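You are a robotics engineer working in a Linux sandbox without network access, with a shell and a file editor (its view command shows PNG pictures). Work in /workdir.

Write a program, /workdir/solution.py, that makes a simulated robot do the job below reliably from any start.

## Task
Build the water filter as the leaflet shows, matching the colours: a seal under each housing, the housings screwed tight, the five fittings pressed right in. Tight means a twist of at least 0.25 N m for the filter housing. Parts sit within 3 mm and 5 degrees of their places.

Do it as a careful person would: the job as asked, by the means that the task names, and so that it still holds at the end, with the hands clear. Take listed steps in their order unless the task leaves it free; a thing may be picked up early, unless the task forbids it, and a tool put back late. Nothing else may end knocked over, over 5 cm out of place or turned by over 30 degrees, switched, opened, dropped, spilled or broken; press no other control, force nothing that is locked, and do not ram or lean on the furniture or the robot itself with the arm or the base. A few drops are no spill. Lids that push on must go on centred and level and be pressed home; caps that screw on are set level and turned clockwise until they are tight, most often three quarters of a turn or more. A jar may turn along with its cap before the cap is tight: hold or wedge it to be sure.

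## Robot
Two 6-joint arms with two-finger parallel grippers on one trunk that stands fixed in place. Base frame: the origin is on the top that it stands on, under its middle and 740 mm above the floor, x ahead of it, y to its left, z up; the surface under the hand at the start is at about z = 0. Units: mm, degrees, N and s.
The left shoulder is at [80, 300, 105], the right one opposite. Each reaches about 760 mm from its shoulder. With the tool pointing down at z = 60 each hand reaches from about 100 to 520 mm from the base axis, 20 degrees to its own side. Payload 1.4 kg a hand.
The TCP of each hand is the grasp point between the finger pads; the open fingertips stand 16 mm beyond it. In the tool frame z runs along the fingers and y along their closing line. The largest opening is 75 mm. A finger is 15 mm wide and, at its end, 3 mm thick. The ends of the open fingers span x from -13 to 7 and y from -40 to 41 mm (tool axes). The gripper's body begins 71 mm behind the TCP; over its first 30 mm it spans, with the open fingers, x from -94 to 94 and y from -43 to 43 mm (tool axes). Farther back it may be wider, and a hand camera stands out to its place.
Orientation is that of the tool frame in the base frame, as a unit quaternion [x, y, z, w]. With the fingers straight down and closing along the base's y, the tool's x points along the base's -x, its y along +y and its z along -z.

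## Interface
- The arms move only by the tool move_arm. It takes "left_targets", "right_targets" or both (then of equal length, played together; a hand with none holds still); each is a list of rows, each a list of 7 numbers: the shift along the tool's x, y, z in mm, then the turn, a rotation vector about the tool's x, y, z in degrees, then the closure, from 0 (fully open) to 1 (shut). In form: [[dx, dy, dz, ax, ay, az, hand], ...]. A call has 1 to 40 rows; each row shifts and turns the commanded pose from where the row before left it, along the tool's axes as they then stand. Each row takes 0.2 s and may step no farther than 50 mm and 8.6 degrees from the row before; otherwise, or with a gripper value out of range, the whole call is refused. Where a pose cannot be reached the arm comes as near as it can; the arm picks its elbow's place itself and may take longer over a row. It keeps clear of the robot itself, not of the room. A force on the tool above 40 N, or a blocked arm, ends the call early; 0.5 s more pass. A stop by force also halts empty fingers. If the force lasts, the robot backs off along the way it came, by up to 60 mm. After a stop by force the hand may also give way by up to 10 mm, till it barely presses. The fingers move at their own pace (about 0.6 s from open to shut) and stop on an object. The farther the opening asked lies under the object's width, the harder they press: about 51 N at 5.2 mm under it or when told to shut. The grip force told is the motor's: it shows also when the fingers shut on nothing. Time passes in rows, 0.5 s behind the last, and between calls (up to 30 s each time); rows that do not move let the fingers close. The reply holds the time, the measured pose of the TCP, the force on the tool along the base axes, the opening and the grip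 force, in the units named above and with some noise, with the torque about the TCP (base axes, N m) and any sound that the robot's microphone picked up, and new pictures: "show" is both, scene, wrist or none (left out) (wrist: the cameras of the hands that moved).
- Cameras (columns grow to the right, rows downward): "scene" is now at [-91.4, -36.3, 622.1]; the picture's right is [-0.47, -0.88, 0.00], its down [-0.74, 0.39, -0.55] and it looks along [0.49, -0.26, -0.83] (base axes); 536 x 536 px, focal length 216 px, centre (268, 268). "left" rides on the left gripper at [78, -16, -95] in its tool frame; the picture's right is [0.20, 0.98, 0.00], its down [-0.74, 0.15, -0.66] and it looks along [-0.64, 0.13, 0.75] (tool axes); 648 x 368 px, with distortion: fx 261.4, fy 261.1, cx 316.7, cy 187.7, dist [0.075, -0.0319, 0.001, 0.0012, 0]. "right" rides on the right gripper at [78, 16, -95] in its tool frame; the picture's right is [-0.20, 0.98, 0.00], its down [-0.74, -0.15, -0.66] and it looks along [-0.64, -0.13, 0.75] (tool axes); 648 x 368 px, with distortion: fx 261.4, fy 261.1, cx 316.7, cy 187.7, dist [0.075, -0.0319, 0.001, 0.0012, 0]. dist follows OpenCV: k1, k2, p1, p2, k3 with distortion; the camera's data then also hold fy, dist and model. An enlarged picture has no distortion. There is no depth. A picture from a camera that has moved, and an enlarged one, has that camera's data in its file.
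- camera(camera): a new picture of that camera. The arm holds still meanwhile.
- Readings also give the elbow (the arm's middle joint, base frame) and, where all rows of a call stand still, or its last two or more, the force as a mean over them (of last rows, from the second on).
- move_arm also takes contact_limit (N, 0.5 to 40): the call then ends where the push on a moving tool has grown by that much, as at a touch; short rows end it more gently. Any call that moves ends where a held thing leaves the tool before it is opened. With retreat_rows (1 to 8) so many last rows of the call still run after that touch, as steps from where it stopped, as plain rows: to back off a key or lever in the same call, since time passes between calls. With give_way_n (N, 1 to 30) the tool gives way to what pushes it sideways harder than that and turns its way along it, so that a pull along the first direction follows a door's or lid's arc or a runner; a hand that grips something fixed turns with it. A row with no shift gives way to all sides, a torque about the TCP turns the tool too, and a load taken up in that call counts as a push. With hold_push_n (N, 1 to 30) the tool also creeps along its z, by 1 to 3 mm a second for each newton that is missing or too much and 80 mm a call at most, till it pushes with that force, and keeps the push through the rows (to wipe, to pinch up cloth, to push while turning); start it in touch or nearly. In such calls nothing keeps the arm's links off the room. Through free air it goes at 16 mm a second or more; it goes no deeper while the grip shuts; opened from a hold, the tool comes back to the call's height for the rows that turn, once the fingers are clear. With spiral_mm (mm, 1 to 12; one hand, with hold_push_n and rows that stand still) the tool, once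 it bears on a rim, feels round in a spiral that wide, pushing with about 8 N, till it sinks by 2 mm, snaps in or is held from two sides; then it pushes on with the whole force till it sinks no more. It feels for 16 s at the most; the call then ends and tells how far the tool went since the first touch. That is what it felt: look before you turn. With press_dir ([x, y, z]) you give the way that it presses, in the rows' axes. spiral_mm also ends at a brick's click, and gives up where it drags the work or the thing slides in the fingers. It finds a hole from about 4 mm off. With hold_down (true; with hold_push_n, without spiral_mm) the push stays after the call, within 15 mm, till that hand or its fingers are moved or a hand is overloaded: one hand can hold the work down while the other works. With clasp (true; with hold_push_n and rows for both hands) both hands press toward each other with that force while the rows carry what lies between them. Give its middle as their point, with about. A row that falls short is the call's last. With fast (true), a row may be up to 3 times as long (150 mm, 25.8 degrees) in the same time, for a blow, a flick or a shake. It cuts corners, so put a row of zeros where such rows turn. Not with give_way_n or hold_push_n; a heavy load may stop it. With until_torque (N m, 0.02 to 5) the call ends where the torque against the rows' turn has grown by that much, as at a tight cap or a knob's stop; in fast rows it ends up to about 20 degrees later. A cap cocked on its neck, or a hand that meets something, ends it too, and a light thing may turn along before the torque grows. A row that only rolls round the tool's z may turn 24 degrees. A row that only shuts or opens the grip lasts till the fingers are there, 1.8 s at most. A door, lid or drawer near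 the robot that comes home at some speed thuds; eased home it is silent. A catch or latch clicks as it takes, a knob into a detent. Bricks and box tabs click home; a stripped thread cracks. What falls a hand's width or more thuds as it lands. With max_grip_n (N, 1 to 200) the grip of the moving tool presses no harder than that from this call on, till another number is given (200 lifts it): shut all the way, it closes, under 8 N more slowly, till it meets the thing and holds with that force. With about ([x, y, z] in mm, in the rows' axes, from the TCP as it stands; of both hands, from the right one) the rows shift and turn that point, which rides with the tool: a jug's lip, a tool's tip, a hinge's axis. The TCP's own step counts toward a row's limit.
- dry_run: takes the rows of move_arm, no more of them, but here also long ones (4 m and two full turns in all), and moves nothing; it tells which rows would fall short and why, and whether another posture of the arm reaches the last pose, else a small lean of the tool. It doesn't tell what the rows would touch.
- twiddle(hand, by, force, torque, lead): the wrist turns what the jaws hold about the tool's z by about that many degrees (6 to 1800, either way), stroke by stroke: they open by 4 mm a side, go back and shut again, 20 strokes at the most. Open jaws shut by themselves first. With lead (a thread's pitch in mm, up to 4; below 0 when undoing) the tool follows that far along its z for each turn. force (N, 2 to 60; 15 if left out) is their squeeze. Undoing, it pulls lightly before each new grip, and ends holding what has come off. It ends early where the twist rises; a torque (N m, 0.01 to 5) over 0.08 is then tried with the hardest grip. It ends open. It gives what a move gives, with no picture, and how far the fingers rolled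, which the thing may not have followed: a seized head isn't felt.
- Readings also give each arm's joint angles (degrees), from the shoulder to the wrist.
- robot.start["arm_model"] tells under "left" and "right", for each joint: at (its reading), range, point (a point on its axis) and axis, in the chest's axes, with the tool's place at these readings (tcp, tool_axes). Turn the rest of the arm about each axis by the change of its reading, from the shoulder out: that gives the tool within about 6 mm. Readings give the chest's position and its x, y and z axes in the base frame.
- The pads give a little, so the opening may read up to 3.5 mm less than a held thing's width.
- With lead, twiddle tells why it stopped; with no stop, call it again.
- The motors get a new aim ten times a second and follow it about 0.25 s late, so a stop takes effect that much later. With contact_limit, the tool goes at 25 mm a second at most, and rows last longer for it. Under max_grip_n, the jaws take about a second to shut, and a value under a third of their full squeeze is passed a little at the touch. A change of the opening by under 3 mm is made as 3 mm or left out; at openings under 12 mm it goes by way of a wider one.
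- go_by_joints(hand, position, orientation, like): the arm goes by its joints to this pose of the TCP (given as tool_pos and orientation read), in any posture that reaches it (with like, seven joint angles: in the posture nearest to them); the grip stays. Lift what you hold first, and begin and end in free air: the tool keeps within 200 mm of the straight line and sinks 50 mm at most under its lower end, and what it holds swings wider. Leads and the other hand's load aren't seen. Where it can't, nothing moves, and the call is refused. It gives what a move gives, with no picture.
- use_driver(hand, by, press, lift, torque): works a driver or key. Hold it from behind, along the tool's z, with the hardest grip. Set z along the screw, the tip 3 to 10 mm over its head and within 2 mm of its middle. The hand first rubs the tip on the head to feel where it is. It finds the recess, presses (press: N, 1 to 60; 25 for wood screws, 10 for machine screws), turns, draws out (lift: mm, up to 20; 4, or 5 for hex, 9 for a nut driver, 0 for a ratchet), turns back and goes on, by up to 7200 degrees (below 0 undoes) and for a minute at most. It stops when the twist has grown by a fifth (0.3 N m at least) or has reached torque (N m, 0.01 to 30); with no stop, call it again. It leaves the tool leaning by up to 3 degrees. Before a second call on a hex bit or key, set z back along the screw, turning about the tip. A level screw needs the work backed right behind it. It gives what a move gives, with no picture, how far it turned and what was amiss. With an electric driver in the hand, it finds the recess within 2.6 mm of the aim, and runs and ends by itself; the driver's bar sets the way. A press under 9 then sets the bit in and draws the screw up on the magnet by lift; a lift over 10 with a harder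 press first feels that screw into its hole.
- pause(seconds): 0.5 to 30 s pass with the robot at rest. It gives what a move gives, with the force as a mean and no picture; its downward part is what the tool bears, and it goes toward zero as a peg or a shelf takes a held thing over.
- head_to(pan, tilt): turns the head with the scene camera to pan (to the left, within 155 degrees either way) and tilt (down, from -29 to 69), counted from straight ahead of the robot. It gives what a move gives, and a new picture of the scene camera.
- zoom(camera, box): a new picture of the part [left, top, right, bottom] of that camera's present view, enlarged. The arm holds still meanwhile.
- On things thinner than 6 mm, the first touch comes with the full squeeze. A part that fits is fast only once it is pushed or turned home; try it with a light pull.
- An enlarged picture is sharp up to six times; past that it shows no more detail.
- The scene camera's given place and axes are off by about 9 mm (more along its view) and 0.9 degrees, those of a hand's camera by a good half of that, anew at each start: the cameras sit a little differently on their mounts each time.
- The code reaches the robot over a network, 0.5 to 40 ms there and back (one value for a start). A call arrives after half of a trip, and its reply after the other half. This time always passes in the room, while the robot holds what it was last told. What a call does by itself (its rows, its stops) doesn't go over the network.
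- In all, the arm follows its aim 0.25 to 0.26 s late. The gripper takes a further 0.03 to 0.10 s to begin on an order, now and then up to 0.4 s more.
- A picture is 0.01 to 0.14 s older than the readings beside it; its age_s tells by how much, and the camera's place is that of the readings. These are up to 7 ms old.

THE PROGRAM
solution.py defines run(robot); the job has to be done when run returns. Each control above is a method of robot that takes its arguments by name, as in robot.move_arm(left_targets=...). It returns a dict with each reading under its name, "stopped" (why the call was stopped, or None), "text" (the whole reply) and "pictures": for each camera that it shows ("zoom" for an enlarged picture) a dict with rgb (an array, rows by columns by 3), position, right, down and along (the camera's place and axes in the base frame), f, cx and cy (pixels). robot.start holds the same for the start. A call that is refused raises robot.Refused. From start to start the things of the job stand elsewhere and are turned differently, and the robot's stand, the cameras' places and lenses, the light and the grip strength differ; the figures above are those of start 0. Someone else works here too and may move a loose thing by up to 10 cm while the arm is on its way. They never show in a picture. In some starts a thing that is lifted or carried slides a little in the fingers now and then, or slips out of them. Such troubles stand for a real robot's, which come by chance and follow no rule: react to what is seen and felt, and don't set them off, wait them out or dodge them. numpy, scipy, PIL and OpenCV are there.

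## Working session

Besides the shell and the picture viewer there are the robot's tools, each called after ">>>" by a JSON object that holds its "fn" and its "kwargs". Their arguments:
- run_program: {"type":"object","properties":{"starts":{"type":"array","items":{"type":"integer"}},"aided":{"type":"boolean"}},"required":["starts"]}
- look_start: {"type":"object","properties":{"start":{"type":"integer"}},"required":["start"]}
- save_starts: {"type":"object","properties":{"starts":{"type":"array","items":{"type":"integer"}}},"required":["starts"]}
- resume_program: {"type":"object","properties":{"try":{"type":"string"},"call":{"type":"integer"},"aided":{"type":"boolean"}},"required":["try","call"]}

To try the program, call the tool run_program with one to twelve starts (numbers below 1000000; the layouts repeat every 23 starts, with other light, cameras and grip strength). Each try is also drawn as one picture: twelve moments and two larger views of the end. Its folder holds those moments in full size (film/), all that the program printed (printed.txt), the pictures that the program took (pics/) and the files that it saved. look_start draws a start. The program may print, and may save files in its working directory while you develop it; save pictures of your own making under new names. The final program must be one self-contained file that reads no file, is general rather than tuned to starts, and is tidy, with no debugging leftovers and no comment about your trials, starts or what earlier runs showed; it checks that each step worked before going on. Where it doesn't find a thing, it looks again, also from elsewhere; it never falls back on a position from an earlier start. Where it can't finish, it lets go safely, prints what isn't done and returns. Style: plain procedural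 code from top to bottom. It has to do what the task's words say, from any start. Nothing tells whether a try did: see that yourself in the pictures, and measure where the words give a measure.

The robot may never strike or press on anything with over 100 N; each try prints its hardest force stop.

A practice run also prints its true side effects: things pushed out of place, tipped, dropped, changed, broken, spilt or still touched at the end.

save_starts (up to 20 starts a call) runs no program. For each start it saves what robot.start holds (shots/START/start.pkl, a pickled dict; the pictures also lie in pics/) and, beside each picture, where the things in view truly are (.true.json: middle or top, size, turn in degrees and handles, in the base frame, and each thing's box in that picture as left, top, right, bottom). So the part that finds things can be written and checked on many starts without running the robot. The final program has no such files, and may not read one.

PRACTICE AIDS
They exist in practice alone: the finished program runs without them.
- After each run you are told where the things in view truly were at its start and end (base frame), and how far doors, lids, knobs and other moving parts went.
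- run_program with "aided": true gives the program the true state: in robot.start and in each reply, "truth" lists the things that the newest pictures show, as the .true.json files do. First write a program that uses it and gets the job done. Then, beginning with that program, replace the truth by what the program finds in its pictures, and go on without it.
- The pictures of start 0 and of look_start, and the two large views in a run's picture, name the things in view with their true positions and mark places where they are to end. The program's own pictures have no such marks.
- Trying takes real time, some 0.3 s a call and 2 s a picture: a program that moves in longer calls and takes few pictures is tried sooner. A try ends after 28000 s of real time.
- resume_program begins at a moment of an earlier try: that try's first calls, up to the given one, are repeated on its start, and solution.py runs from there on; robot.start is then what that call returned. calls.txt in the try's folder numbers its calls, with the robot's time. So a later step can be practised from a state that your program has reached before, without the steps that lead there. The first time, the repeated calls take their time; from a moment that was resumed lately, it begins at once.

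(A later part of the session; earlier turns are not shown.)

```bash
cd /workdir; cat dev/zoomfit.py dev/pics.py | head -40
```

```text
# usage: zoomfit.py RUN:n,n ... : hand pictures enlarged round the held thing's foot; top row plain, below with fits
exec(open('/workdir/dev/M.py').read())
A,B=[],[];W=int(sys.argv[1])
for a in sys.argv[2:]:
    run,ns=a.split(':');ns=[int(n) for n in ns.split(',')]
    d=glob.glob(f'/workdir/runs/{run}*')[0];log,notes=pickle.load(open(d+'/log.pkl','rb'))
    looks=[n for n in notes if n[0]=='look'];files=sorted(glob.glob(d+'/pics/*_right.png')+glob.glob(d+'/pics/*_left.png'),key=lambda f:int(f.split('/')[-1].split('_')[0]))[-len(looks):]
    for want in ns:
        n,fn=min(zip(looks,files),key=lambda x:abs(x[0][2]-want))
        h,i=n[1:3];p=picture(dict(n[8],rgb=cv2.imread(fn)[...,::-1].copy()))
        fits=[f for f in notes if f[0]=='fit' and f[1]==i];f=[f for f in fits if f[2]!='base'][0]
        c=pixel(p,apply(f[3],(0,0,15)));z=320/W;M=np.array([[z,0,160-z*c[0]],[0,z,160-z*c[1]]])
        im=cv2.warpAffine(show(p,1.3),M,(320,320),flags=cv2.INTER_CUBIC);cv2.putText(im,f'{run[-2:]}:{i} {f[4]:.2f}',(5,20),0,.6,(0,0,255),2);A.append(im.copy())
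        for f in fits:
            for u in pixel(p,apply(f[3],outline(SHAPES[f[2]],f[3],p,900)['points'])): cv2.circle(im,tuple(np.round(M@np.r_[u,1]).astype(int).tolist()),1,(0,255,0) if f[2]=='base' else (0,255,255),-1)
        B.append(im)
sheet(A+B,len(A))
# usage: pics.py RUN:n,n ... : plain hand pictures
exec(open('/workdir/dev/M.py').read())
ims=[]
for a in sys.argv[1:]:
    run,ns=a.split(':');d=glob.glob(f'/workdir/runs/{run}*')[0];log,notes=pickle.load(open(d+'/log.pkl','rb'))
    looks=[n for n in notes if n[0]=='look'];files=sorted(glob.glob(d+'/pics/*_right.png')+glob.glob(d+'/pics/*_left.png'),key=lambda f:int(f.split('/')[-1].split('_')[0]))[-len(looks):]
    for want in ns.split(','):
        n,fn=min(zip(looks,files),key=lambda x:abs(x[0][2]-int(want)))
        im=np.clip(cv2.imread(fn)*1.3,0,255).astype(np.uint8);cv2.putText(im,f'{run[-2:]}:{n[2]} {n[1]}',(5,20),0,.6,(0,0,255),2);ims.append(im)
sheet(ims,min(len(ims),3 if len(ims)!=4 else 2))
```

```bash
cd /workdir; python dev/zoomfit.py 170 053_start60:653,658,661,670 053_start65:171,180; cp /tmp/a.png /tmp/b.png; sed -n '/prepared/,/held seal/p' runs/053_start65/trace.txt | cut -c1-130 | head -12; grep -n "seal\|board" runs/053_start65/trace.txt | sed -n '1,34p' | cut -c1-120 | grep -v "PLAN\|seen"; grep -n -B12 "  at 165" runs/053_start65/trace.txt | cut -c1-130
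```

```text
== 73 prepared cpu 33 t 184
PLAN 74 seal -0.0 right [ 418.9 -198.5    2.5]   [-0.  0. -1.] [ 0. 26. 18.] [  0   0 -28]
  seen 77 seal 0.82 1.00 [ 403.6 -191.8   19.5] [-15.4   6.7  17. ] [-0.9 -0.1  0.5] -5.7
PLAN 78 seal 0.2 right [ 416.4 -101.9    2.3]   [-0.  0. -1.] [  0. -26.  18.] [  0   0 -28]
  BASE MOVED 80 0.54 [-0.6  4.1 -3.4 -0.9 -0.3 -0.1]
  seen 80 seal 0.59 0.97 [ 409.3 -108.9   11.1] [-7.1 -7.   8.8] [0.2 0.1 1. ] 2.3
PLAN 81 seal 4.0 right [425.2 -10.5   2.4]   [-0.  0. -1.] [  0. -26.  18.] [  0   0 -28]
  seen 83 seal 0.60 0.97 [410.5 -21.8  11.4] [-14.7 -11.3   9. ] [0.1 0.1 1. ] 5.7
PLAN 84 seal 4.9 right [ 409.3 -108.9    8.9]   [-0.2  0.  -1. ] [ 0.6 26.  19.1] [  0   0 -28]
  seen 86 seal 0.61 0.93 [410.1 -90.6   5. ] [ 0.8 18.3 -3.8] [ 0.1 -0.2  1. ] -1.6
PLAN 87 seal 0.6 right [410.1 -90.6   6.7]   [-0.  0. -1.] [ 0. 26. 18.] [  0   0 -28]
  seen 89 seal 0.76 0.99 [ 408.4 -105.5   19.5] [ -1.6 -14.8  12.8] [-0.6 -0.7  0.4] -7.5
2:  found 14 board 0.76 [ 368.6 -367.     2.4] [0. 0. 1.]
3:  found 14 seal 0.60 [ 438.7 -196.6    2.5] [-0.  0.  1.]
46:  search 68 right ['seal'] [425.6 -97.2   8. ] 175 of 528
47:  search 71 right ['seal'] [ 349.2 -172.1    8. ] 85 of 397
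48:  found 73 seal 0.57 [ 416.4 -101.9    2.3] [ 0. -0.  1.]
49:  found 73 seal 0.57 [425.2 -10.5   2.4] [-0.  0.  1.]
75:SEAT 119 seal 1.4 285
76:== 119 held seal cpu 121 t 360
101:== 154 mounted seal cpu 124 t 414
102:== 154 done seal cpu 124 t 414
110:Something is in the way to the seal
112:Setback: the fingers missed the seal
97-  held 150 0.64 [-0.2 -0.2  0.5] 0.2 4.8
98-  off 150 base 0.63 [-0.2 -0.3 -1.1] [-0.1  0.7 19.5] [-0.1 -0.2] [ 3.6  0.8 11.6]
99-  MISS 151 next [ 0.3 -1.4  0. ] [-0.8 -0.8  0. ]
100-  measured 154 0.75 base 0.68 [ -0.6   1.2   0.8  -0.1  -0.  -77.1] True
101-== 154 mounted seal cpu 124 t 414
102-== 154 done seal cpu 124 t 414
103-PLAN 155 seal 42.6 right [ 403.6 -191.8   25.2] relay odd [-0.1 -0.9 -0.5] [  2.1 -10.1  33.7] [  0   0 -40]
104-  seen 157 seal 0.81 1.00 [ 406.2 -193.2   20. ] [ 2.7 -1.4 -5.1] [ 0.5 -0.3  0.8] 0.1
105-PLAN 158 seal 8.6 right [ 406.2 -193.2   19.9]   [-0.3  0.  -0.9] [ 1.5 26.  20.1] [  0   0 -28]
106-  seen 160 seal 0.62 0.87 [ 406.7 -189.3   14.3] [ 0.5  3.9 -5.6] [ 0.1 -0.1  1. ] 6.1
107-PLAN 161 seal -0.0 right [ 406.7 -189.3    8.2]   [-0.  0. -1.] [  0. -26.  18.] [  0   0 -28]
108-  seen 163 seal 0.65 0.95 [ 402.9 -194.5   11.8] [-3.8 -5.2  3.6] [ 0.1 -0.   1. ] 4.2
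109:  at 165 [  1.    0.4 -10.6] [5.1 0.1 9.2]
```

View /tmp/b.png

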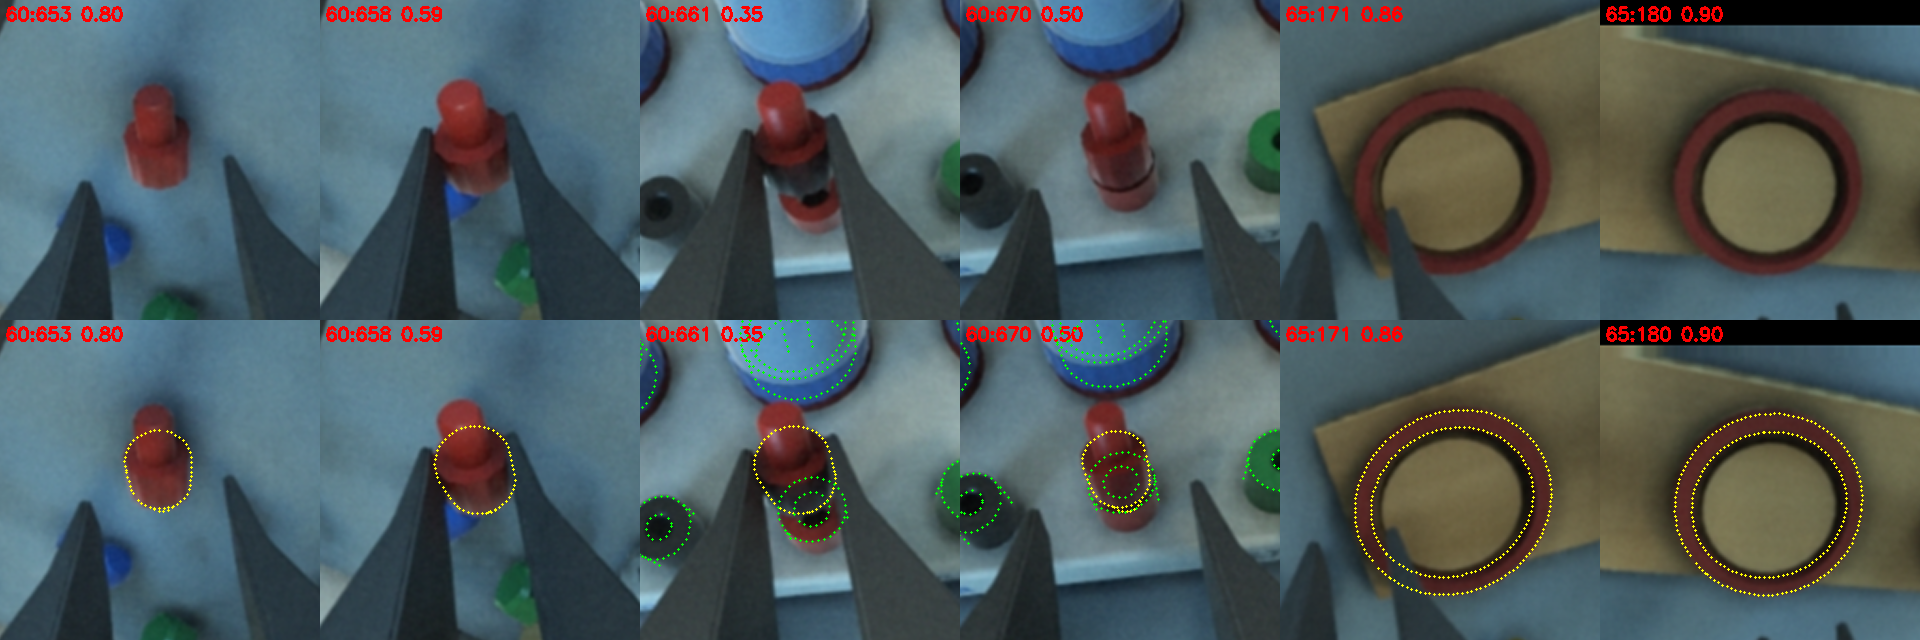

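```bash
cd /workdir; sed -n '/^def agreement/,$p' src/c_vision.py; sed -n '1,/^def map_room/p' src/g_survey.py; head -20 runs/053_start65/trace.txt | cut -c1-90
```

```text
def agreement(p, kind, T):
    """How much of a thing at the pose T the picture would show, and which share of that has the thing's colour."""
    m, S = SHAPES[kind], inv(p['pose']) @ T
    points = apply(S, m['faces'].mean(1))
    uv = pixel(p, points)[None]
    facing = m['area'] * np.maximum(-(unit(points) * (m['normal'] @ S[:3, :3].T)).sum(1), 0)
    shown = facing * (in_view(p, uv) & (labels(p, uv, 'shadow') == 0))[0] * (points[:, 2] > 30) * ~hidden(p, points, p['screens'])
    return shown.sum() / facing.sum(), likeness(p, m['colour'], uv)[0] @ shown / max(shown.sum(), 1)


def patches(m, key, p, near, within):
    """Groups of pixels where a thing's anchor may be, going by its colour."""
    mask = (p['busy'] > .6 if key == CHROME else (MATCH[key] == 1)[p['label']]) > p['known']
    mask = cv2.morphologyEx(mask.astype(np.uint8), cv2.MORPH_OPEN, np.ones((8, 8) if key == CHROME else (3, 3), np.uint8))
    _, groups, stats, middles = cv2.connectedComponentsWithStats(mask)
    spots = on_plane(p, middles, m['anchor'][2] / 2)
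    scales = p['f'] / np.maximum(apply(inv(p['pose']), spots)[:, 2], 30)
    areas = stats[1:, 4] / scales[1:] ** 2
    for k in np.nonzero((areas > m['least']) & (areas < 30 * m['reach'] ** 2))[0] + 1:
        v, u = np.nonzero(groups[stats[k, 1]:, stats[k, 0]:][:stats[k, 3], :stats[k, 2]] == k)
        area = np.zeros(stats[k, 3:1:-1], np.uint8)
        cv2.fillConvexPoly(area, cv2.convexHull(np.c_[u, v].astype(np.int32)), 1)
        step = max(1, int(m['grain'] * scales[k] * .8))
        uv = np.argwhere(area[::step, ::step])[:, ::-1] * step + stats[k, :2]
        uv = uv[size(on_plane(p, uv, m['anchor'][2] / 2)[:, :2] - near[:2]) < within + m['anchor'][2] / 2]
        for piece in np.array_split(uv, 1 + len(uv) // 800)[:4]:
            if len(piece):
                yield piece


def coarse_fits(m, p, uv, rest):
    """For each way that a thing in this rest may be turned: where among the pixels uv its anchor suits best, and how well."""
    view, spots = inv(p['pose']), on_plane(p, uv, apply(rest, m['anchor'])[2])
    steps = 1 if m['round'] and abs(rest[2, 2]) > .99 else int(np.clip(m['reach'] * 3 / m['grain'], 18, 72))
    middle, fits = spots.mean(0), []
    moves = ((spots - middle) @ view[:3, :3].T)[:, None]
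    for yaw in np.arange(steps) * 2 * np.pi / steps:
        T = turn(2, yaw) @ rest
        T = shift(*middle - apply(T, m['anchor'])) @ T
        c = outline(m, view @ T, p, 70)
        if c['rim'].sum() > 10:
            at = (apply(view @ T, c['points']) + moves).astype('f')
            edge, depth = pixel(p, at), c['normal'] * m['grain'] * .7 * p['f'] / at[0, 0, 2]
            inside, outside = (likeness(p, c['colour'], edge + k * depth) for k in (-1, 1))
            fit = np.maximum(inside * (1 - .7 * outside * c['rim']), .4 * labels(p, edge - depth, 'known')).mean(1)
            fits.append((fit.max(), shift(*spots[fit.argmax()] - middle) @ T))
    return best_first(fits)


def detect(kind, p, near, within, rests, tries=8, play=(.5, .5)):
    """Likely poses of a thing in a picture, with their scores, the best first; play is that of its height and its tilt."""
    m, found, tried = SHAPES[kind], [], []
    guesses = [(fit + .12 * (rank == 0), T) for key in m['keys'] for uv in patches(m, key, p, near, within) for rest in rests
               for rank, (fit, T) in enumerate(coarse_fits(m, p, uv, rest)) if fit > .25]
    for _, T in best_first(guesses):
        close = [S for S in tried if size(apply(S, m['centre']) - apply(T, m['centre'])) < m['reach'] * .6]
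        if len(tried) < tries and len(close) < 3 + len(rests) and all(size(untwist(inv(S) @ T)[3:]) > 25 * DEG for S in close):
            tried.append(T)
            found.append(settle(kind, T, p, m['grain'] * np.array([2.2, 1.5, 1, .6, .3]), (50, 50, *play, play[1], 90)))
    return best_first(found)


# ---------------------------------------------------------------- surveying the table

WANTED = {'rack': 1, 'board': 1, 'seal': 3, 'yellow': 1, 'orange': 1, 'housing': 3, 'black': 1,
          'knob': 1, 'bung': 1, 'elbow': 1, 'gauge': 1, 'spout': 1}
SURE, CLEAR = .52, .58  # the scores at which a thing counts as found, and as found again
END_FOR_END = shift(0, 0, 106) @ turn(0, np.pi)
DECK_FACES = block((-135, -68, 0), (135, 68, DECK - 1), 'white')[0]


def things_of(*kinds):
    return [thing for thing in now.things if thing.kind in kinds]


def missing():
    return [kind for kind, count in WANTED.items() if len(things_of(kind)) < count]


def middle(thing):
    return apply(thing.pose, SHAPES[thing.kind]['centre'])


def account_for(p, kind, T):
    """Enters a thing into a picture, as something that is explained and that hides what lies behind it."""
    faces = apply(inv(p['pose']) @ T, SHAPES[kind]['faces'])
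    p['screens'].append(screen(p, faces))
    if kind == 'base':
        p['screens'].append(screen(p, apply(inv(p['pose']) @ T, DECK_FACES)))
    if kind not in ('rack', 'board'):
        for uv in pixel(p, faces[faces[..., 2].min(1) > 15]):
            cv2.fillConvexPoly(p['known'], np.round(uv).astype(np.int32), 1)


def mask_robot(p):
    """Marks where the robot is in a scene picture, and its black and white parts as explained."""
    for hand, arm in now.arms.items():
        centres, radii = body_balls(hand, arm.q, hand_balls(hand, 75))
        cover(p, centres, radii + 3, p['shadow'])
    cover_solids(p, FIXTURES, 3, p['shadow'])
    p['known'] |= p['shadow'] * np.isin(p['label'], (COLOURS.index('black'), COLOURS.index('white')))


def cell_at(point):
    return tuple(np.clip((point - CELLS[0, 0])[:2] // CELL, 0, np.array(CELLS.shape[:2]) - 1).astype(int))


def plausible(kind, T, but=None):
    """Whether a thing can lie like this: in the room, on something and inside nothing."""
    dots, centre = apply(T, SHAPES[kind]['dots']), apply(T, SHAPES[kind]['centre'])
    others = [thing for thing in now.things if thing is not but and thing.pose is not None]
    solids = FIXTURES + solids_of('base', now.base) + [solid for it in others for solid in solids_of(it.kind, it.pose)]
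    gap = np.min([distance(solid, dots) for solid in solids], 0)
    return (0 < centre[0] < 720 and now.wall < centre[1] < 420 and all(field[cell_at(centre)] > 0 for _, _, field in now.fields[:1])
            and np.median(gap) > 0 and min(dots[:, 2].min(), gap.min()) < 6
            and all(size(centre - middle(it)) > 45 for it in others if it.kind == kind))


def propped(kind, T):
    """Whether a thing at this pose has something to lean on, and is not sunk in the base."""
    others = [thing for thing in now.things if thing.pose is not None and (thing.seat or thing.kind != kind)]
    base, points = solids_of('base', now.base), apply(T, SHAPES[kind]['fine'])
    solids = FIXTURES + base + [solid for it in others for solid in solids_of(it.kind, it.pose)]
    return gaps(points, np.zeros(len(points)), solids).min() < 10 and min(distance(solid, points).min() for solid in base) > -5


def coverage(p, kind, T):
    """Which share a thing at this pose covers of the patches of its colour that it touches."""
    inside, faces = np.zeros_like(p['label']), apply(inv(p['pose']) @ T, SHAPES[kind]['faces'])
    for uv in pixel(p, faces[~hidden(p, faces.mean(1), p['screens'])]):
        cv2.fillConvexPoly(inside, np.round(uv).astype(np.int32), 1)
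    _, groups = cv2.connectedComponents(np.uint8((p['label'] == SHAPES[kind]['keys'][0]) > p['known']))
    touched = np.isin(groups, groups[inside > 0]) & (groups > 0)
    return cv2.dilate(inside, disc(2))[touched].sum() / max(touched.sum(), 1)


def grounded(kind, T, p, floor):
    """Fits a leaning thing again, from where along the line of sight it would touch the floor; a glimpse counts for less."""
    ray = apply(T, SHAPES[kind]['centre']) - p['pose'][:3, 3]
    T = shift(*ray * (floor - apply(T, SHAPES[kind]['corners'])[:, 2].min()) / min(ray[2], -20)) @ T
    score, T = settle(kind, T, p, [4, 2.5, 1.5, 1], (50, 50, 3, 10, 10, 90))
    return score * min(agreement(p, kind, T)[0] / .5, 1) * (coverage(p, kind, T) if kind == 'seal' else 1), T


def dial_bonus(p, kind, T):
    """What the face of a gauge at this pose adds to its score; its thin, dark rim hardly shows."""
    return kind == 'gauge' and .4 * max(unit(apply(inv(T), p['pose'][:3, 3]))[2], 0) * (agreement(p, kind, T)[1] - .5)


def candidates(kind, p, near, within):
    """Likely poses of a thing with their scores: for one height of what it lies on after the other, and then leaning."""
    m, tries = SHAPES[kind], 7 + 5 * WANTED[kind]
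    if kind == 'spout':
        for rack in things_of('rack'):
            score, T = settle('rack', rack.pose, dict(p, screens=p['screens'][:1]), [10, 6, 4, 2, 1], (20, 20, 2, .5, .5, 9))
            hole = (T if score > .4 else rack.pose) @ shift(*RACK_HOLES[0][:2], 8)
            fits = [settle(kind, hole @ turn(2, yaw * DEG) @ turn(0, 3 * DEG), p, [6, 4, 2.5, 1.5], (.5, .5, .3, .5, .5, 8))
                    for yaw in range(0, 360, 15)]
            yield [(1.1 * score, T) for score, T in fits]
        near, within = next(((spot, 250) for what, spot, radius in now.hints[::-1] if what == kind and radius > 50), (near, 0))
    for floor in {'seal': (16, 0, DECK), 'rack': (0,), 'board': (0,)}.get(kind, (0, 27)):
        found = detect(kind, p, near, within, raised(m['rests'], floor), tries, (1, 1) if floor < 20 else (5, 5))
        found += [settle(kind, T @ turn(2, np.pi), p, [5, 3, 2]) for _, T in found[:kind == 'rack']]
        yield [(score + dial_bonus(p, kind, T), T) for score, T in found]
    for floor in (0, DECK) if m['grips'] and now.seats else ():
        found = detect(kind, p, near, within, raised(m['leans'], floor), tries, (6, 15))
        found = [grounded(kind, T, p, floor) for score, T in found if score > .25]
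        yield [(score - .04, T) for score, T in found if propped(kind, T)]


def check_ends(p, thing):
    """Turns a housing's pose end for end if the picture shows that its mouth was taken for its bottom; the bottom is plain."""
    camera = apply(inv(thing.pose), p['pose'][:3, 3])
    spots = np.mgrid[-21:22, -21:22, :1].reshape(3, -1).T
    spots = spots[size(spots) < 21] + 106 * UP * (camera[2] > 53)
    points = apply(inv(p['pose']) @ thing.pose, spots)
    uv = pixel(p, points)
    shown = in_view(p, uv) & ~hidden(p, points, p['screens']) & (labels(p, uv[None], 'shadow')[0] == 0)
    if shown.mean() > .6 and abs(camera[2] - 53) - 53 > .35 * size(points[0]):
        u, v = np.round(uv[shown]).astype(int).T
        shades, ramp = np.log(p['image'][v, u] + 4), np.c_[spots[shown, :2], np.ones(len(u))]
        rough = np.sqrt((size(shades - ramp @ np.linalg.lstsq(ramp, shades, rcond=None)[0]) ** 2).mean())
        print('  ends', len(now.log), f'{rough:.2f}', 'bottom' if camera[2] > 53 else 'mouth', middle(thing))  #dbg
        if not .14 < rough < .26:
            thing.doubtful = False
            if (rough < .2) != (camera[2] > 53):
                thing.pose = thing.pose @ END_FOR_END


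def add_thing(p, kind, T):
    """Notes a thing that the picture shows; one that has dropped into a free seat is left there to be checked."""
    thing = SimpleNamespace(kind=kind, pose=T, seat=None, doubtful=kind == 'housing', error=0, relays=0, trouble=dict.fromkeys(SIDE, 0))
    now.things.append(thing)
    if kind == 'housing':
        check_ends(p, thing)
    account_for(p, kind, T)
    for seat in now.seats:
        off = inv(now.base @ seat.pose) @ thing.pose
        if seat.kind == kind and not seat.thing and size(off[:3, 3] * [1, 1, .4]) < 7 and off[2, 2] > .95:
            thing.seat, thing.doubtful, seat.thing, seat.hand = seat, False, thing, hands()[0]


def find_things(p, near, within):
    """Adds the missing things that the picture shows, and notes where it shows something like them.

    The longer a lost thing is sought, the less is asked of a sighting; more is asked where there was clutter from the start.
    """
    for kind in missing():
        for fits in candidates(kind, p, near, within):
            for score, T in best_first(fits):
                if kind in missing() and score > .3 and plausible(kind, T):
                    centre = apply(T, SHAPES[kind]['centre'])
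                    cluttered = bool(now.seats) and now.fields[1][2][cell_at(centre)] < 9
                    if score > SURE + .2 * cluttered - .04 * min(len(now.failures), 4) * (kind != 'spout'):
                        print('  found', len(now.log), kind, f'{score:.2f}', centre, T[:3, 2])  #dbg
                        add_thing(p, kind, T)
                    else:
                        now.hints.append((kind, centre, 25))
            if kind not in missing():
                break


def disc(radius):
    return cv2.getStructuringElement(cv2.MORPH_ELLIPSE, (2 * radius + 1, 2 * radius + 1))


def map_room(p):
  found 14 rack 0.89 [ 358.5 -340.1   11. ] [-0.  0.  1.]
  found 14 board 0.76 [ 368.6 -367.     2.4] [0. 0. 1.]
  found 14 seal 0.60 [ 438.7 -196.6    2.5] [-0.  0.  1.]
  found 14 yellow 0.74 [186.2   7.9  47.2] [-0. -0.  1.]
  found 14 orange 0.71 [311.4 144.2  47.3] [-0. -0.  1.]
  found 14 housing 0.82 [111.4  90.   28. ] [ 1.  -0.2 -0. ]
  found 14 housing 0.78 [388.3  77.1  52.7] [-0.  0.  1.]
  ends 14 0.02 bottom [388.3  77.1  52.7]
  found 14 housing 0.67 [508.3 170.1  28.3] [-1.   0.2 -0. ]
  ends 14 0.64 bottom [508.3 170.1  28.3]
  found 14 black 0.74 [397.6 148.1  47.3] [-0. -0.  1.]
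  found 14 knob 0.73 [ 501.2 -184.8   15.1] [ 1.  -0.1 -0. ]
  found 14 bung 0.83 [ 515.2 -379.2   10. ] [ 1.  -0.1 -0. ]
  found 14 elbow 0.83 [ 199.3 -318.1    9. ] [-1.   0.2  0. ]
  found 14 gauge 0.64 [ 527.8 -447.7   18.4] [0. 0. 1.]
  found 14 spout 0.66 [ 275.8 -377.4   32.2] [-0.1  0.   1. ]
  mark 16 right 0 0.77 [ 25.  -29.8   7.1  -5.   -1.6  -0.4]
  mark 18 right 0 0.76 [11.4 -8.8 -0.2 -0.4 -1.4  0.2]
  mark 20 right 0 0.79 [-3.3  4.   1.   0.3  0.2 -0.1]
  mark 23 right 0 0.76 [ 6.   3.6 -2.7  0.7 -0.3  0.2]
```

```bash
cd /workdir && ls && wc -l src/*.py && cat build.py && cat src/g_survey.py
```

```text
build.py
dev
mont.py
pics
runs
shots
solution.py
src
src_053
start0
tab.py
   160 src/a_geometry.py
   204 src/b_shapes.py
   248 src/c_vision.py
    94 src/d_body.py
   140 src/e_paths.py
   219 src/f_motion.py
   240 src/g_survey.py
    99 src/h_calibrate.py
   274 src/i_grasps.py
   234 src/j_search.py
   173 src/k_handling.py
   281 src/l_mounting.py
    69 src/z_run.py
  2435 total
import sys,glob
final='--final' in sys.argv
extra=[a for a in sys.argv[1:] if not a.startswith('--')]
src=''.join(open(f).read() for f in sorted(glob.glob('/workdir/src/*.py')))
if final:
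    src=''.join(l for l in src.splitlines(True) if not l.rstrip().endswith('#dbg'))
else:
    src=src.replace('import cv2\n','import os\nos.environ["OMP_NUM_THREADS"]=os.environ["OPENBLAS_NUM_THREADS"]="1"\nimport cv2\n',1)+open('/workdir/dev/debug.py').read()
for f in extra: src+='\n'+open(f).read()
open('/workdir/solution.py','w').write(src)
compile(src,'solution.py','exec');print(len(src.splitlines()),'lines')


# ---------------------------------------------------------------- surveying the table

WANTED = {'rack': 1, 'board': 1, 'seal': 3, 'yellow': 1, 'orange': 1, 'housing': 3, 'black': 1,
          'knob': 1, 'bung': 1, 'elbow': 1, 'gauge': 1, 'spout': 1}
SURE, CLEAR = .52, .58  # the scores at which a thing counts as found, and as found again
END_FOR_END = shift(0, 0, 106) @ turn(0, np.pi)
DECK_FACES = block((-135, -68, 0), (135, 68, DECK - 1), 'white')[0]


def things_of(*kinds):
    return [thing for thing in now.things if thing.kind in kinds]


def missing():
    return [kind for kind, count in WANTED.items() if len(things_of(kind)) < count]


def middle(thing):
    return apply(thing.pose, SHAPES[thing.kind]['centre'])


def account_for(p, kind, T):
    """Enters a thing into a picture, as something that is explained and that hides what lies behind it."""
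    faces = apply(inv(p['pose']) @ T, SHAPES[kind]['faces'])
    p['screens'].append(screen(p, faces))
    if kind == 'base':
        p['screens'].append(screen(p, apply(inv(p['pose']) @ T, DECK_FACES)))
    if kind not in ('rack', 'board'):
        for uv in pixel(p, faces[faces[..., 2].min(1) > 15]):
            cv2.fillConvexPoly(p['known'], np.round(uv).astype(np.int32), 1)


def mask_robot(p):
    """Marks where the robot is in a scene picture, and its black and white parts as explained."""
    for hand, arm in now.arms.items():
        centres, radii = body_balls(hand, arm.q, hand_balls(hand, 75))
        cover(p, centres, radii + 3, p['shadow'])
    cover_solids(p, FIXTURES, 3, p['shadow'])
    p['known'] |= p['shadow'] * np.isin(p['label'], (COLOURS.index('black'), COLOURS.index('white')))


def cell_at(point):
    return tuple(np.clip((point - CELLS[0, 0])[:2] // CELL, 0, np.array(CELLS.shape[:2]) - 1).astype(int))


def plausible(kind, T, but=None):
    """Whether a thing can lie like this: in the room, on something and inside nothing."""
    dots, centre = apply(T, SHAPES[kind]['dots']), apply(T, SHAPES[kind]['centre'])
    others = [thing for thing in now.things if thing is not but and thing.pose is not None]
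    solids = FIXTURES + solids_of('base', now.base) + [solid for it in others for solid in solids_of(it.kind, it.pose)]
    gap = np.min([distance(solid, dots) for solid in solids], 0)
    return (0 < centre[0] < 720 and now.wall < centre[1] < 420 and all(field[cell_at(centre)] > 0 for _, _, field in now.fields[:1])
            and np.median(gap) > 0 and min(dots[:, 2].min(), gap.min()) < 6
            and all(size(centre - middle(it)) > 45 for it in others if it.kind == kind))


def propped(kind, T):
    """Whether a thing at this pose has something to lean on, and is not sunk in the base."""
    others = [thing for thing in now.things if thing.pose is not None and (thing.seat or thing.kind != kind)]
    base, points = solids_of('base', now.base), apply(T, SHAPES[kind]['fine'])
    solids = FIXTURES + base + [solid for it in others for solid in solids_of(it.kind, it.pose)]
    return gaps(points, np.zeros(len(points)), solids).min() < 10 and min(distance(solid, points).min() for solid in base) > -5


def coverage(p, kind, T):
    """Which share a thing at this pose covers of the patches of its colour that it touches."""
    inside, faces = np.zeros_like(p['label']), apply(inv(p['pose']) @ T, SHAPES[kind]['faces'])
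    for uv in pixel(p, faces[~hidden(p, faces.mean(1), p['screens'])]):
        cv2.fillConvexPoly(inside, np.round(uv).astype(np.int32), 1)
    _, groups = cv2.connectedComponents(np.uint8((p['label'] == SHAPES[kind]['keys'][0]) > p['known']))
    touched = np.isin(groups, groups[inside > 0]) & (groups > 0)
    return cv2.dilate(inside, disc(2))[touched].sum() / max(touched.sum(), 1)


def grounded(kind, T, p, floor):
    """Fits a leaning thing again, from where along the line of sight it would touch the floor; a glimpse counts for less."""
    ray = apply(T, SHAPES[kind]['centre']) - p['pose'][:3, 3]
    T = shift(*ray * (floor - apply(T, SHAPES[kind]['corners'])[:, 2].min()) / min(ray[2], -20)) @ T
    score, T = settle(kind, T, p, [4, 2.5, 1.5, 1], (50, 50, 3, 10, 10, 90))
    return score * min(agreement(p, kind, T)[0] / .5, 1) * (coverage(p, kind, T) if kind == 'seal' else 1), T


def dial_bonus(p, kind, T):
    """What the face of a gauge at this pose adds to its score; its thin, dark rim hardly shows."""
    return kind == 'gauge' and .4 * max(unit(apply(inv(T), p['pose'][:3, 3]))[2], 0) * (agreement(p, kind, T)[1] - .5)


def candidates(kind, p, near, within):
    """Likely poses of a thing with their scores: for one height of what it lies on after the other, and then leaning."""
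    m, tries = SHAPES[kind], 7 + 5 * WANTED[kind]
    if kind == 'spout':
        for rack in things_of('rack'):
            score, T = settle('rack', rack.pose, dict(p, screens=p['screens'][:1]), [10, 6, 4, 2, 1], (20, 20, 2, .5, .5, 9))
            hole = (T if score > .4 else rack.pose) @ shift(*RACK_HOLES[0][:2], 8)
            fits = [settle(kind, hole @ turn(2, yaw * DEG) @ turn(0, 3 * DEG), p, [6, 4, 2.5, 1.5], (.5, .5, .3, .5, .5, 8))
                    for yaw in range(0, 360, 15)]
            yield [(1.1 * score, T) for score, T in fits]
        near, within = next(((spot, 250) for what, spot, radius in now.hints[::-1] if what == kind and radius > 50), (near, 0))
    for floor in {'seal': (16, 0, DECK), 'rack': (0,), 'board': (0,)}.get(kind, (0, 27)):
        found = detect(kind, p, near, within, raised(m['rests'], floor), tries, (1, 1) if floor < 20 else (5, 5))
        found += [settle(kind, T @ turn(2, np.pi), p, [5, 3, 2]) for _, T in found[:kind == 'rack']]
        yield [(score + dial_bonus(p, kind, T), T) for score, T in found]
    for floor in (0, DECK) if m['grips'] and now.seats else ():
        found = detect(kind, p, near, within, raised(m['leans'], floor), tries, (6, 15))
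        found = [grounded(kind, T, p, floor) for score, T in found if score > .25]
        yield [(score - .04, T) for score, T in found if propped(kind, T)]


def check_ends(p, thing):
    """Turns a housing's pose end for end if the picture shows that its mouth was taken for its bottom; the bottom is plain."""
    camera = apply(inv(thing.pose), p['pose'][:3, 3])
    spots = np.mgrid[-21:22, -21:22, :1].reshape(3, -1).T
    spots = spots[size(spots) < 21] + 106 * UP * (camera[2] > 53)
    points = apply(inv(p['pose']) @ thing.pose, spots)
    uv = pixel(p, points)
    shown = in_view(p, uv) & ~hidden(p, points, p['screens']) & (labels(p, uv[None], 'shadow')[0] == 0)
    if shown.mean() > .6 and abs(camera[2] - 53) - 53 > .35 * size(points[0]):
        u, v = np.round(uv[shown]).astype(int).T
        shades, ramp = np.log(p['image'][v, u] + 4), np.c_[spots[shown, :2], np.ones(len(u))]
        rough = np.sqrt((size(shades - ramp @ np.linalg.lstsq(ramp, shades, rcond=None)[0]) ** 2).mean())
        print('  ends', len(now.log), f'{rough:.2f}', 'bottom' if camera[2] > 53 else 'mouth', middle(thing))  #dbg
        if not .14 < rough < .26:
            thing.doubtful = False
            if (rough < .2) != (camera[2] > 53):
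                thing.pose = thing.pose @ END_FOR_END


def add_thing(p, kind, T):
    """Notes a thing that the picture shows; one that has dropped into a free seat is left there to be checked."""
    thing = SimpleNamespace(kind=kind, pose=T, seat=None, doubtful=kind == 'housing', error=0, relays=0, trouble=dict.fromkeys(SIDE, 0))
    now.things.append(thing)
    if kind == 'housing':
        check_ends(p, thing)
    account_for(p, kind, T)
    for seat in now.seats:
        off = inv(now.base @ seat.pose) @ thing.pose
        if seat.kind == kind and not seat.thing and size(off[:3, 3] * [1, 1, .4]) < 7 and off[2, 2] > .95:
            thing.seat, thing.doubtful, seat.thing, seat.hand = seat, False, thing, hands()[0]


def find_things(p, near, within):
    """Adds the missing things that the picture shows, and notes where it shows something like them.

    The longer a lost thing is sought, the less is asked of a sighting; more is asked where there was clutter from the start.
    """
    for kind in missing():
        for fits in candidates(kind, p, near, within):
            for score, T in best_first(fits):
                if kind in missing() and score > .3 and plausible(kind, T):
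                    centre = apply(T, SHAPES[kind]['centre'])
                    cluttered = bool(now.seats) and now.fields[1][2][cell_at(centre)] < 9
                    if score > SURE + .2 * cluttered - .04 * min(len(now.failures), 4) * (kind != 'spout'):
                        print('  found', len(now.log), kind, f'{score:.2f}', centre, T[:3, 2])  #dbg
                        add_thing(p, kind, T)
                    else:
                        now.hints.append((kind, centre, 25))
            if kind not in missing():
                break


def disc(radius):
    return cv2.getStructuringElement(cv2.MORPH_ELLIPSE, (2 * radius + 1, 2 * radius + 1))


def map_room(p):
    """Maps the wall on the right, the leaflets and the low clutter, and notes what the robot hides."""
    def seen_at(mask, z):
        uv = pixel(p, apply(inv(p['pose']), CELLS + [0, 0, z]))
        return labels(dict(mask=mask.astype(np.uint8)), uv, 'mask')

    def field(cells):
        return cv2.distanceTransform(1 - cells.astype(np.uint8), cv2.DIST_L2, 5).clip(0, 999) * CELL

    explained = p['shadow']
    cover_solids(p, solids_of('base', now.base), 9, explained)
    for thing in now.things:
        if not thing.seat:
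            cover_solids(p, solids_of(thing.kind, thing.pose), 14 if thing.kind in SOCKETS else 9, explained)
    table = np.isin(p['label'], (COLOURS.index('table'), COLOURS.index('clear')))
    white = cv2.morphologyEx(seen_at((p['label'] == COLOURS.index('white')) > explained, 0), cv2.MORPH_OPEN, disc(1))
    _, groups, stats, _ = cv2.connectedComponentsWithStats(cv2.morphologyEx(white, cv2.MORPH_CLOSE, disc(2)))
    tall = (groups > 0) & (stats[groups, 4] * CELL ** 2 > 3e4) & (CELLS[..., 0] > 150)
    free = cv2.morphologyEx(seen_at(table, 0), cv2.MORPH_OPEN, disc(2))
    _, groups, stats, _ = cv2.connectedComponentsWithStats(free)
    rows = ((groups > 0) & (stats[groups, 4] * CELL ** 2 > 1e4))[(CELLS[:, 0, 0] > 150) & (CELLS[:, 0, 0] < 650)]
    now.wall = np.quantile(CELLS[0, rows.argmax(1), 1], .25)
    sheets = cv2.morphologyEx(np.uint8(tall & (CELLS[..., 1] > now.wall + 40)), cv2.MORPH_CLOSE, disc(10))
    count, groups = cv2.connectedComponents(sheets)
    tall = CELLS[..., 0] > 740
    for i, j in (np.nonzero(groups == k) for k in range(1, count)):
        tall[i.min():, max(j[(i + .7 * j).argmin()] - 1, 0):j[(i - .7 * j).argmin()] + 2] = True
    other = ~table > explained
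    low = seen_at(other, 0) & (field(tall | sheets) > 12) & (CELLS[..., 1] > now.wall + 20) & (CELLS[..., 0] > 100)
    low = cv2.morphologyEx(np.uint8(low), cv2.MORPH_OPEN, disc(1))
    other = cv2.morphologyEx(np.uint8(~table), cv2.MORPH_CLOSE, disc(int(p['f'] / 90)))
    now.fields = [(450, .6, field(tall))]
    for top in (25, 50, 85):
        now.fields.append((top, 0, field(low)))
        low = low & seen_at(other, top) & seen_at(other, top - 12)
    now.unseen = seen_at(explained, 10)


def mosaic():
    """The table as the scene camera sees it, put together from pictures enlarged four times."""
    raw = order('camera', camera='scene')['pictures']['scene']
    whole, side = picture(raw, 'scene'), len(raw['rgb'])
    corners = [(20, 330, 0), (20, -680, 0), (680, 420, 0), (680, -680, 0), (560, 0, 130), (300, 420, 0)]
    uv = pixel(whole, apply(inv(whole['pose']), corners))
    counts = np.minimum(np.ceil(np.ptp(uv, axis=0) / (side // 4) - .15), 4).astype(int)
    left, top = np.clip((uv.min(0) + uv.max(0) - counts * (side // 4)) / 2, 0, side - counts * (side // 4)).astype(int).tolist()
    rgb = np.zeros((counts[1] * side, counts[0] * side, 3), np.uint8)
    for i, j in np.ndindex(*counts):
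        u, v = left + i * (side // 4), top + j * (side // 4)
        tile = order('zoom', camera='scene', box=[u, v, u + side // 4, v + side // 4])['pictures']['zoom']['rgb']
        gain = raw['rgb'][v:v + side // 4, u:u + side // 4].mean((0, 1)) / tile.mean((0, 1))
        rgb[j * side:(j + 1) * side, i * side:(i + 1) * side] = np.clip(cv2.resize(tile, (side, side)) * gain, 0, 255)
    return picture(dict(raw, rgb=rgb, f=raw['f'] * 4, cx=(raw['cx'] - left) * 4, cy=(raw['cy'] - top) * 4), 'scene')


def survey():
    """Raises the arms out of the view, finds the base and the things round it and maps the room."""
    for hand in SIDE:
        resync(hand)
        drive(hand, [PARK])
    for pan, tilt in ((-15, 56), (-30, 50), (0, 62)):
        order('head_to', pan=pan, tilt=tilt)
        scene = mosaic()
        found = detect('base', scene, np.array([280, -150]), 500, SHAPES['base']['rests'], play=(6, 6))
        if found and found[0][0] > SURE:
            now.base = levelled(found[0][1])
            scene['pose'] = now.base @ inv(found[0][1]) @ scene['pose']
            mask_robot(scene)
            account_for(scene, 'base', now.base)
            find_things(scene, now.base[:3, 3], 520)
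            map_room(scene)
            now.scene = scene
            return
    require(False, 'the filter base is not to be seen')
```

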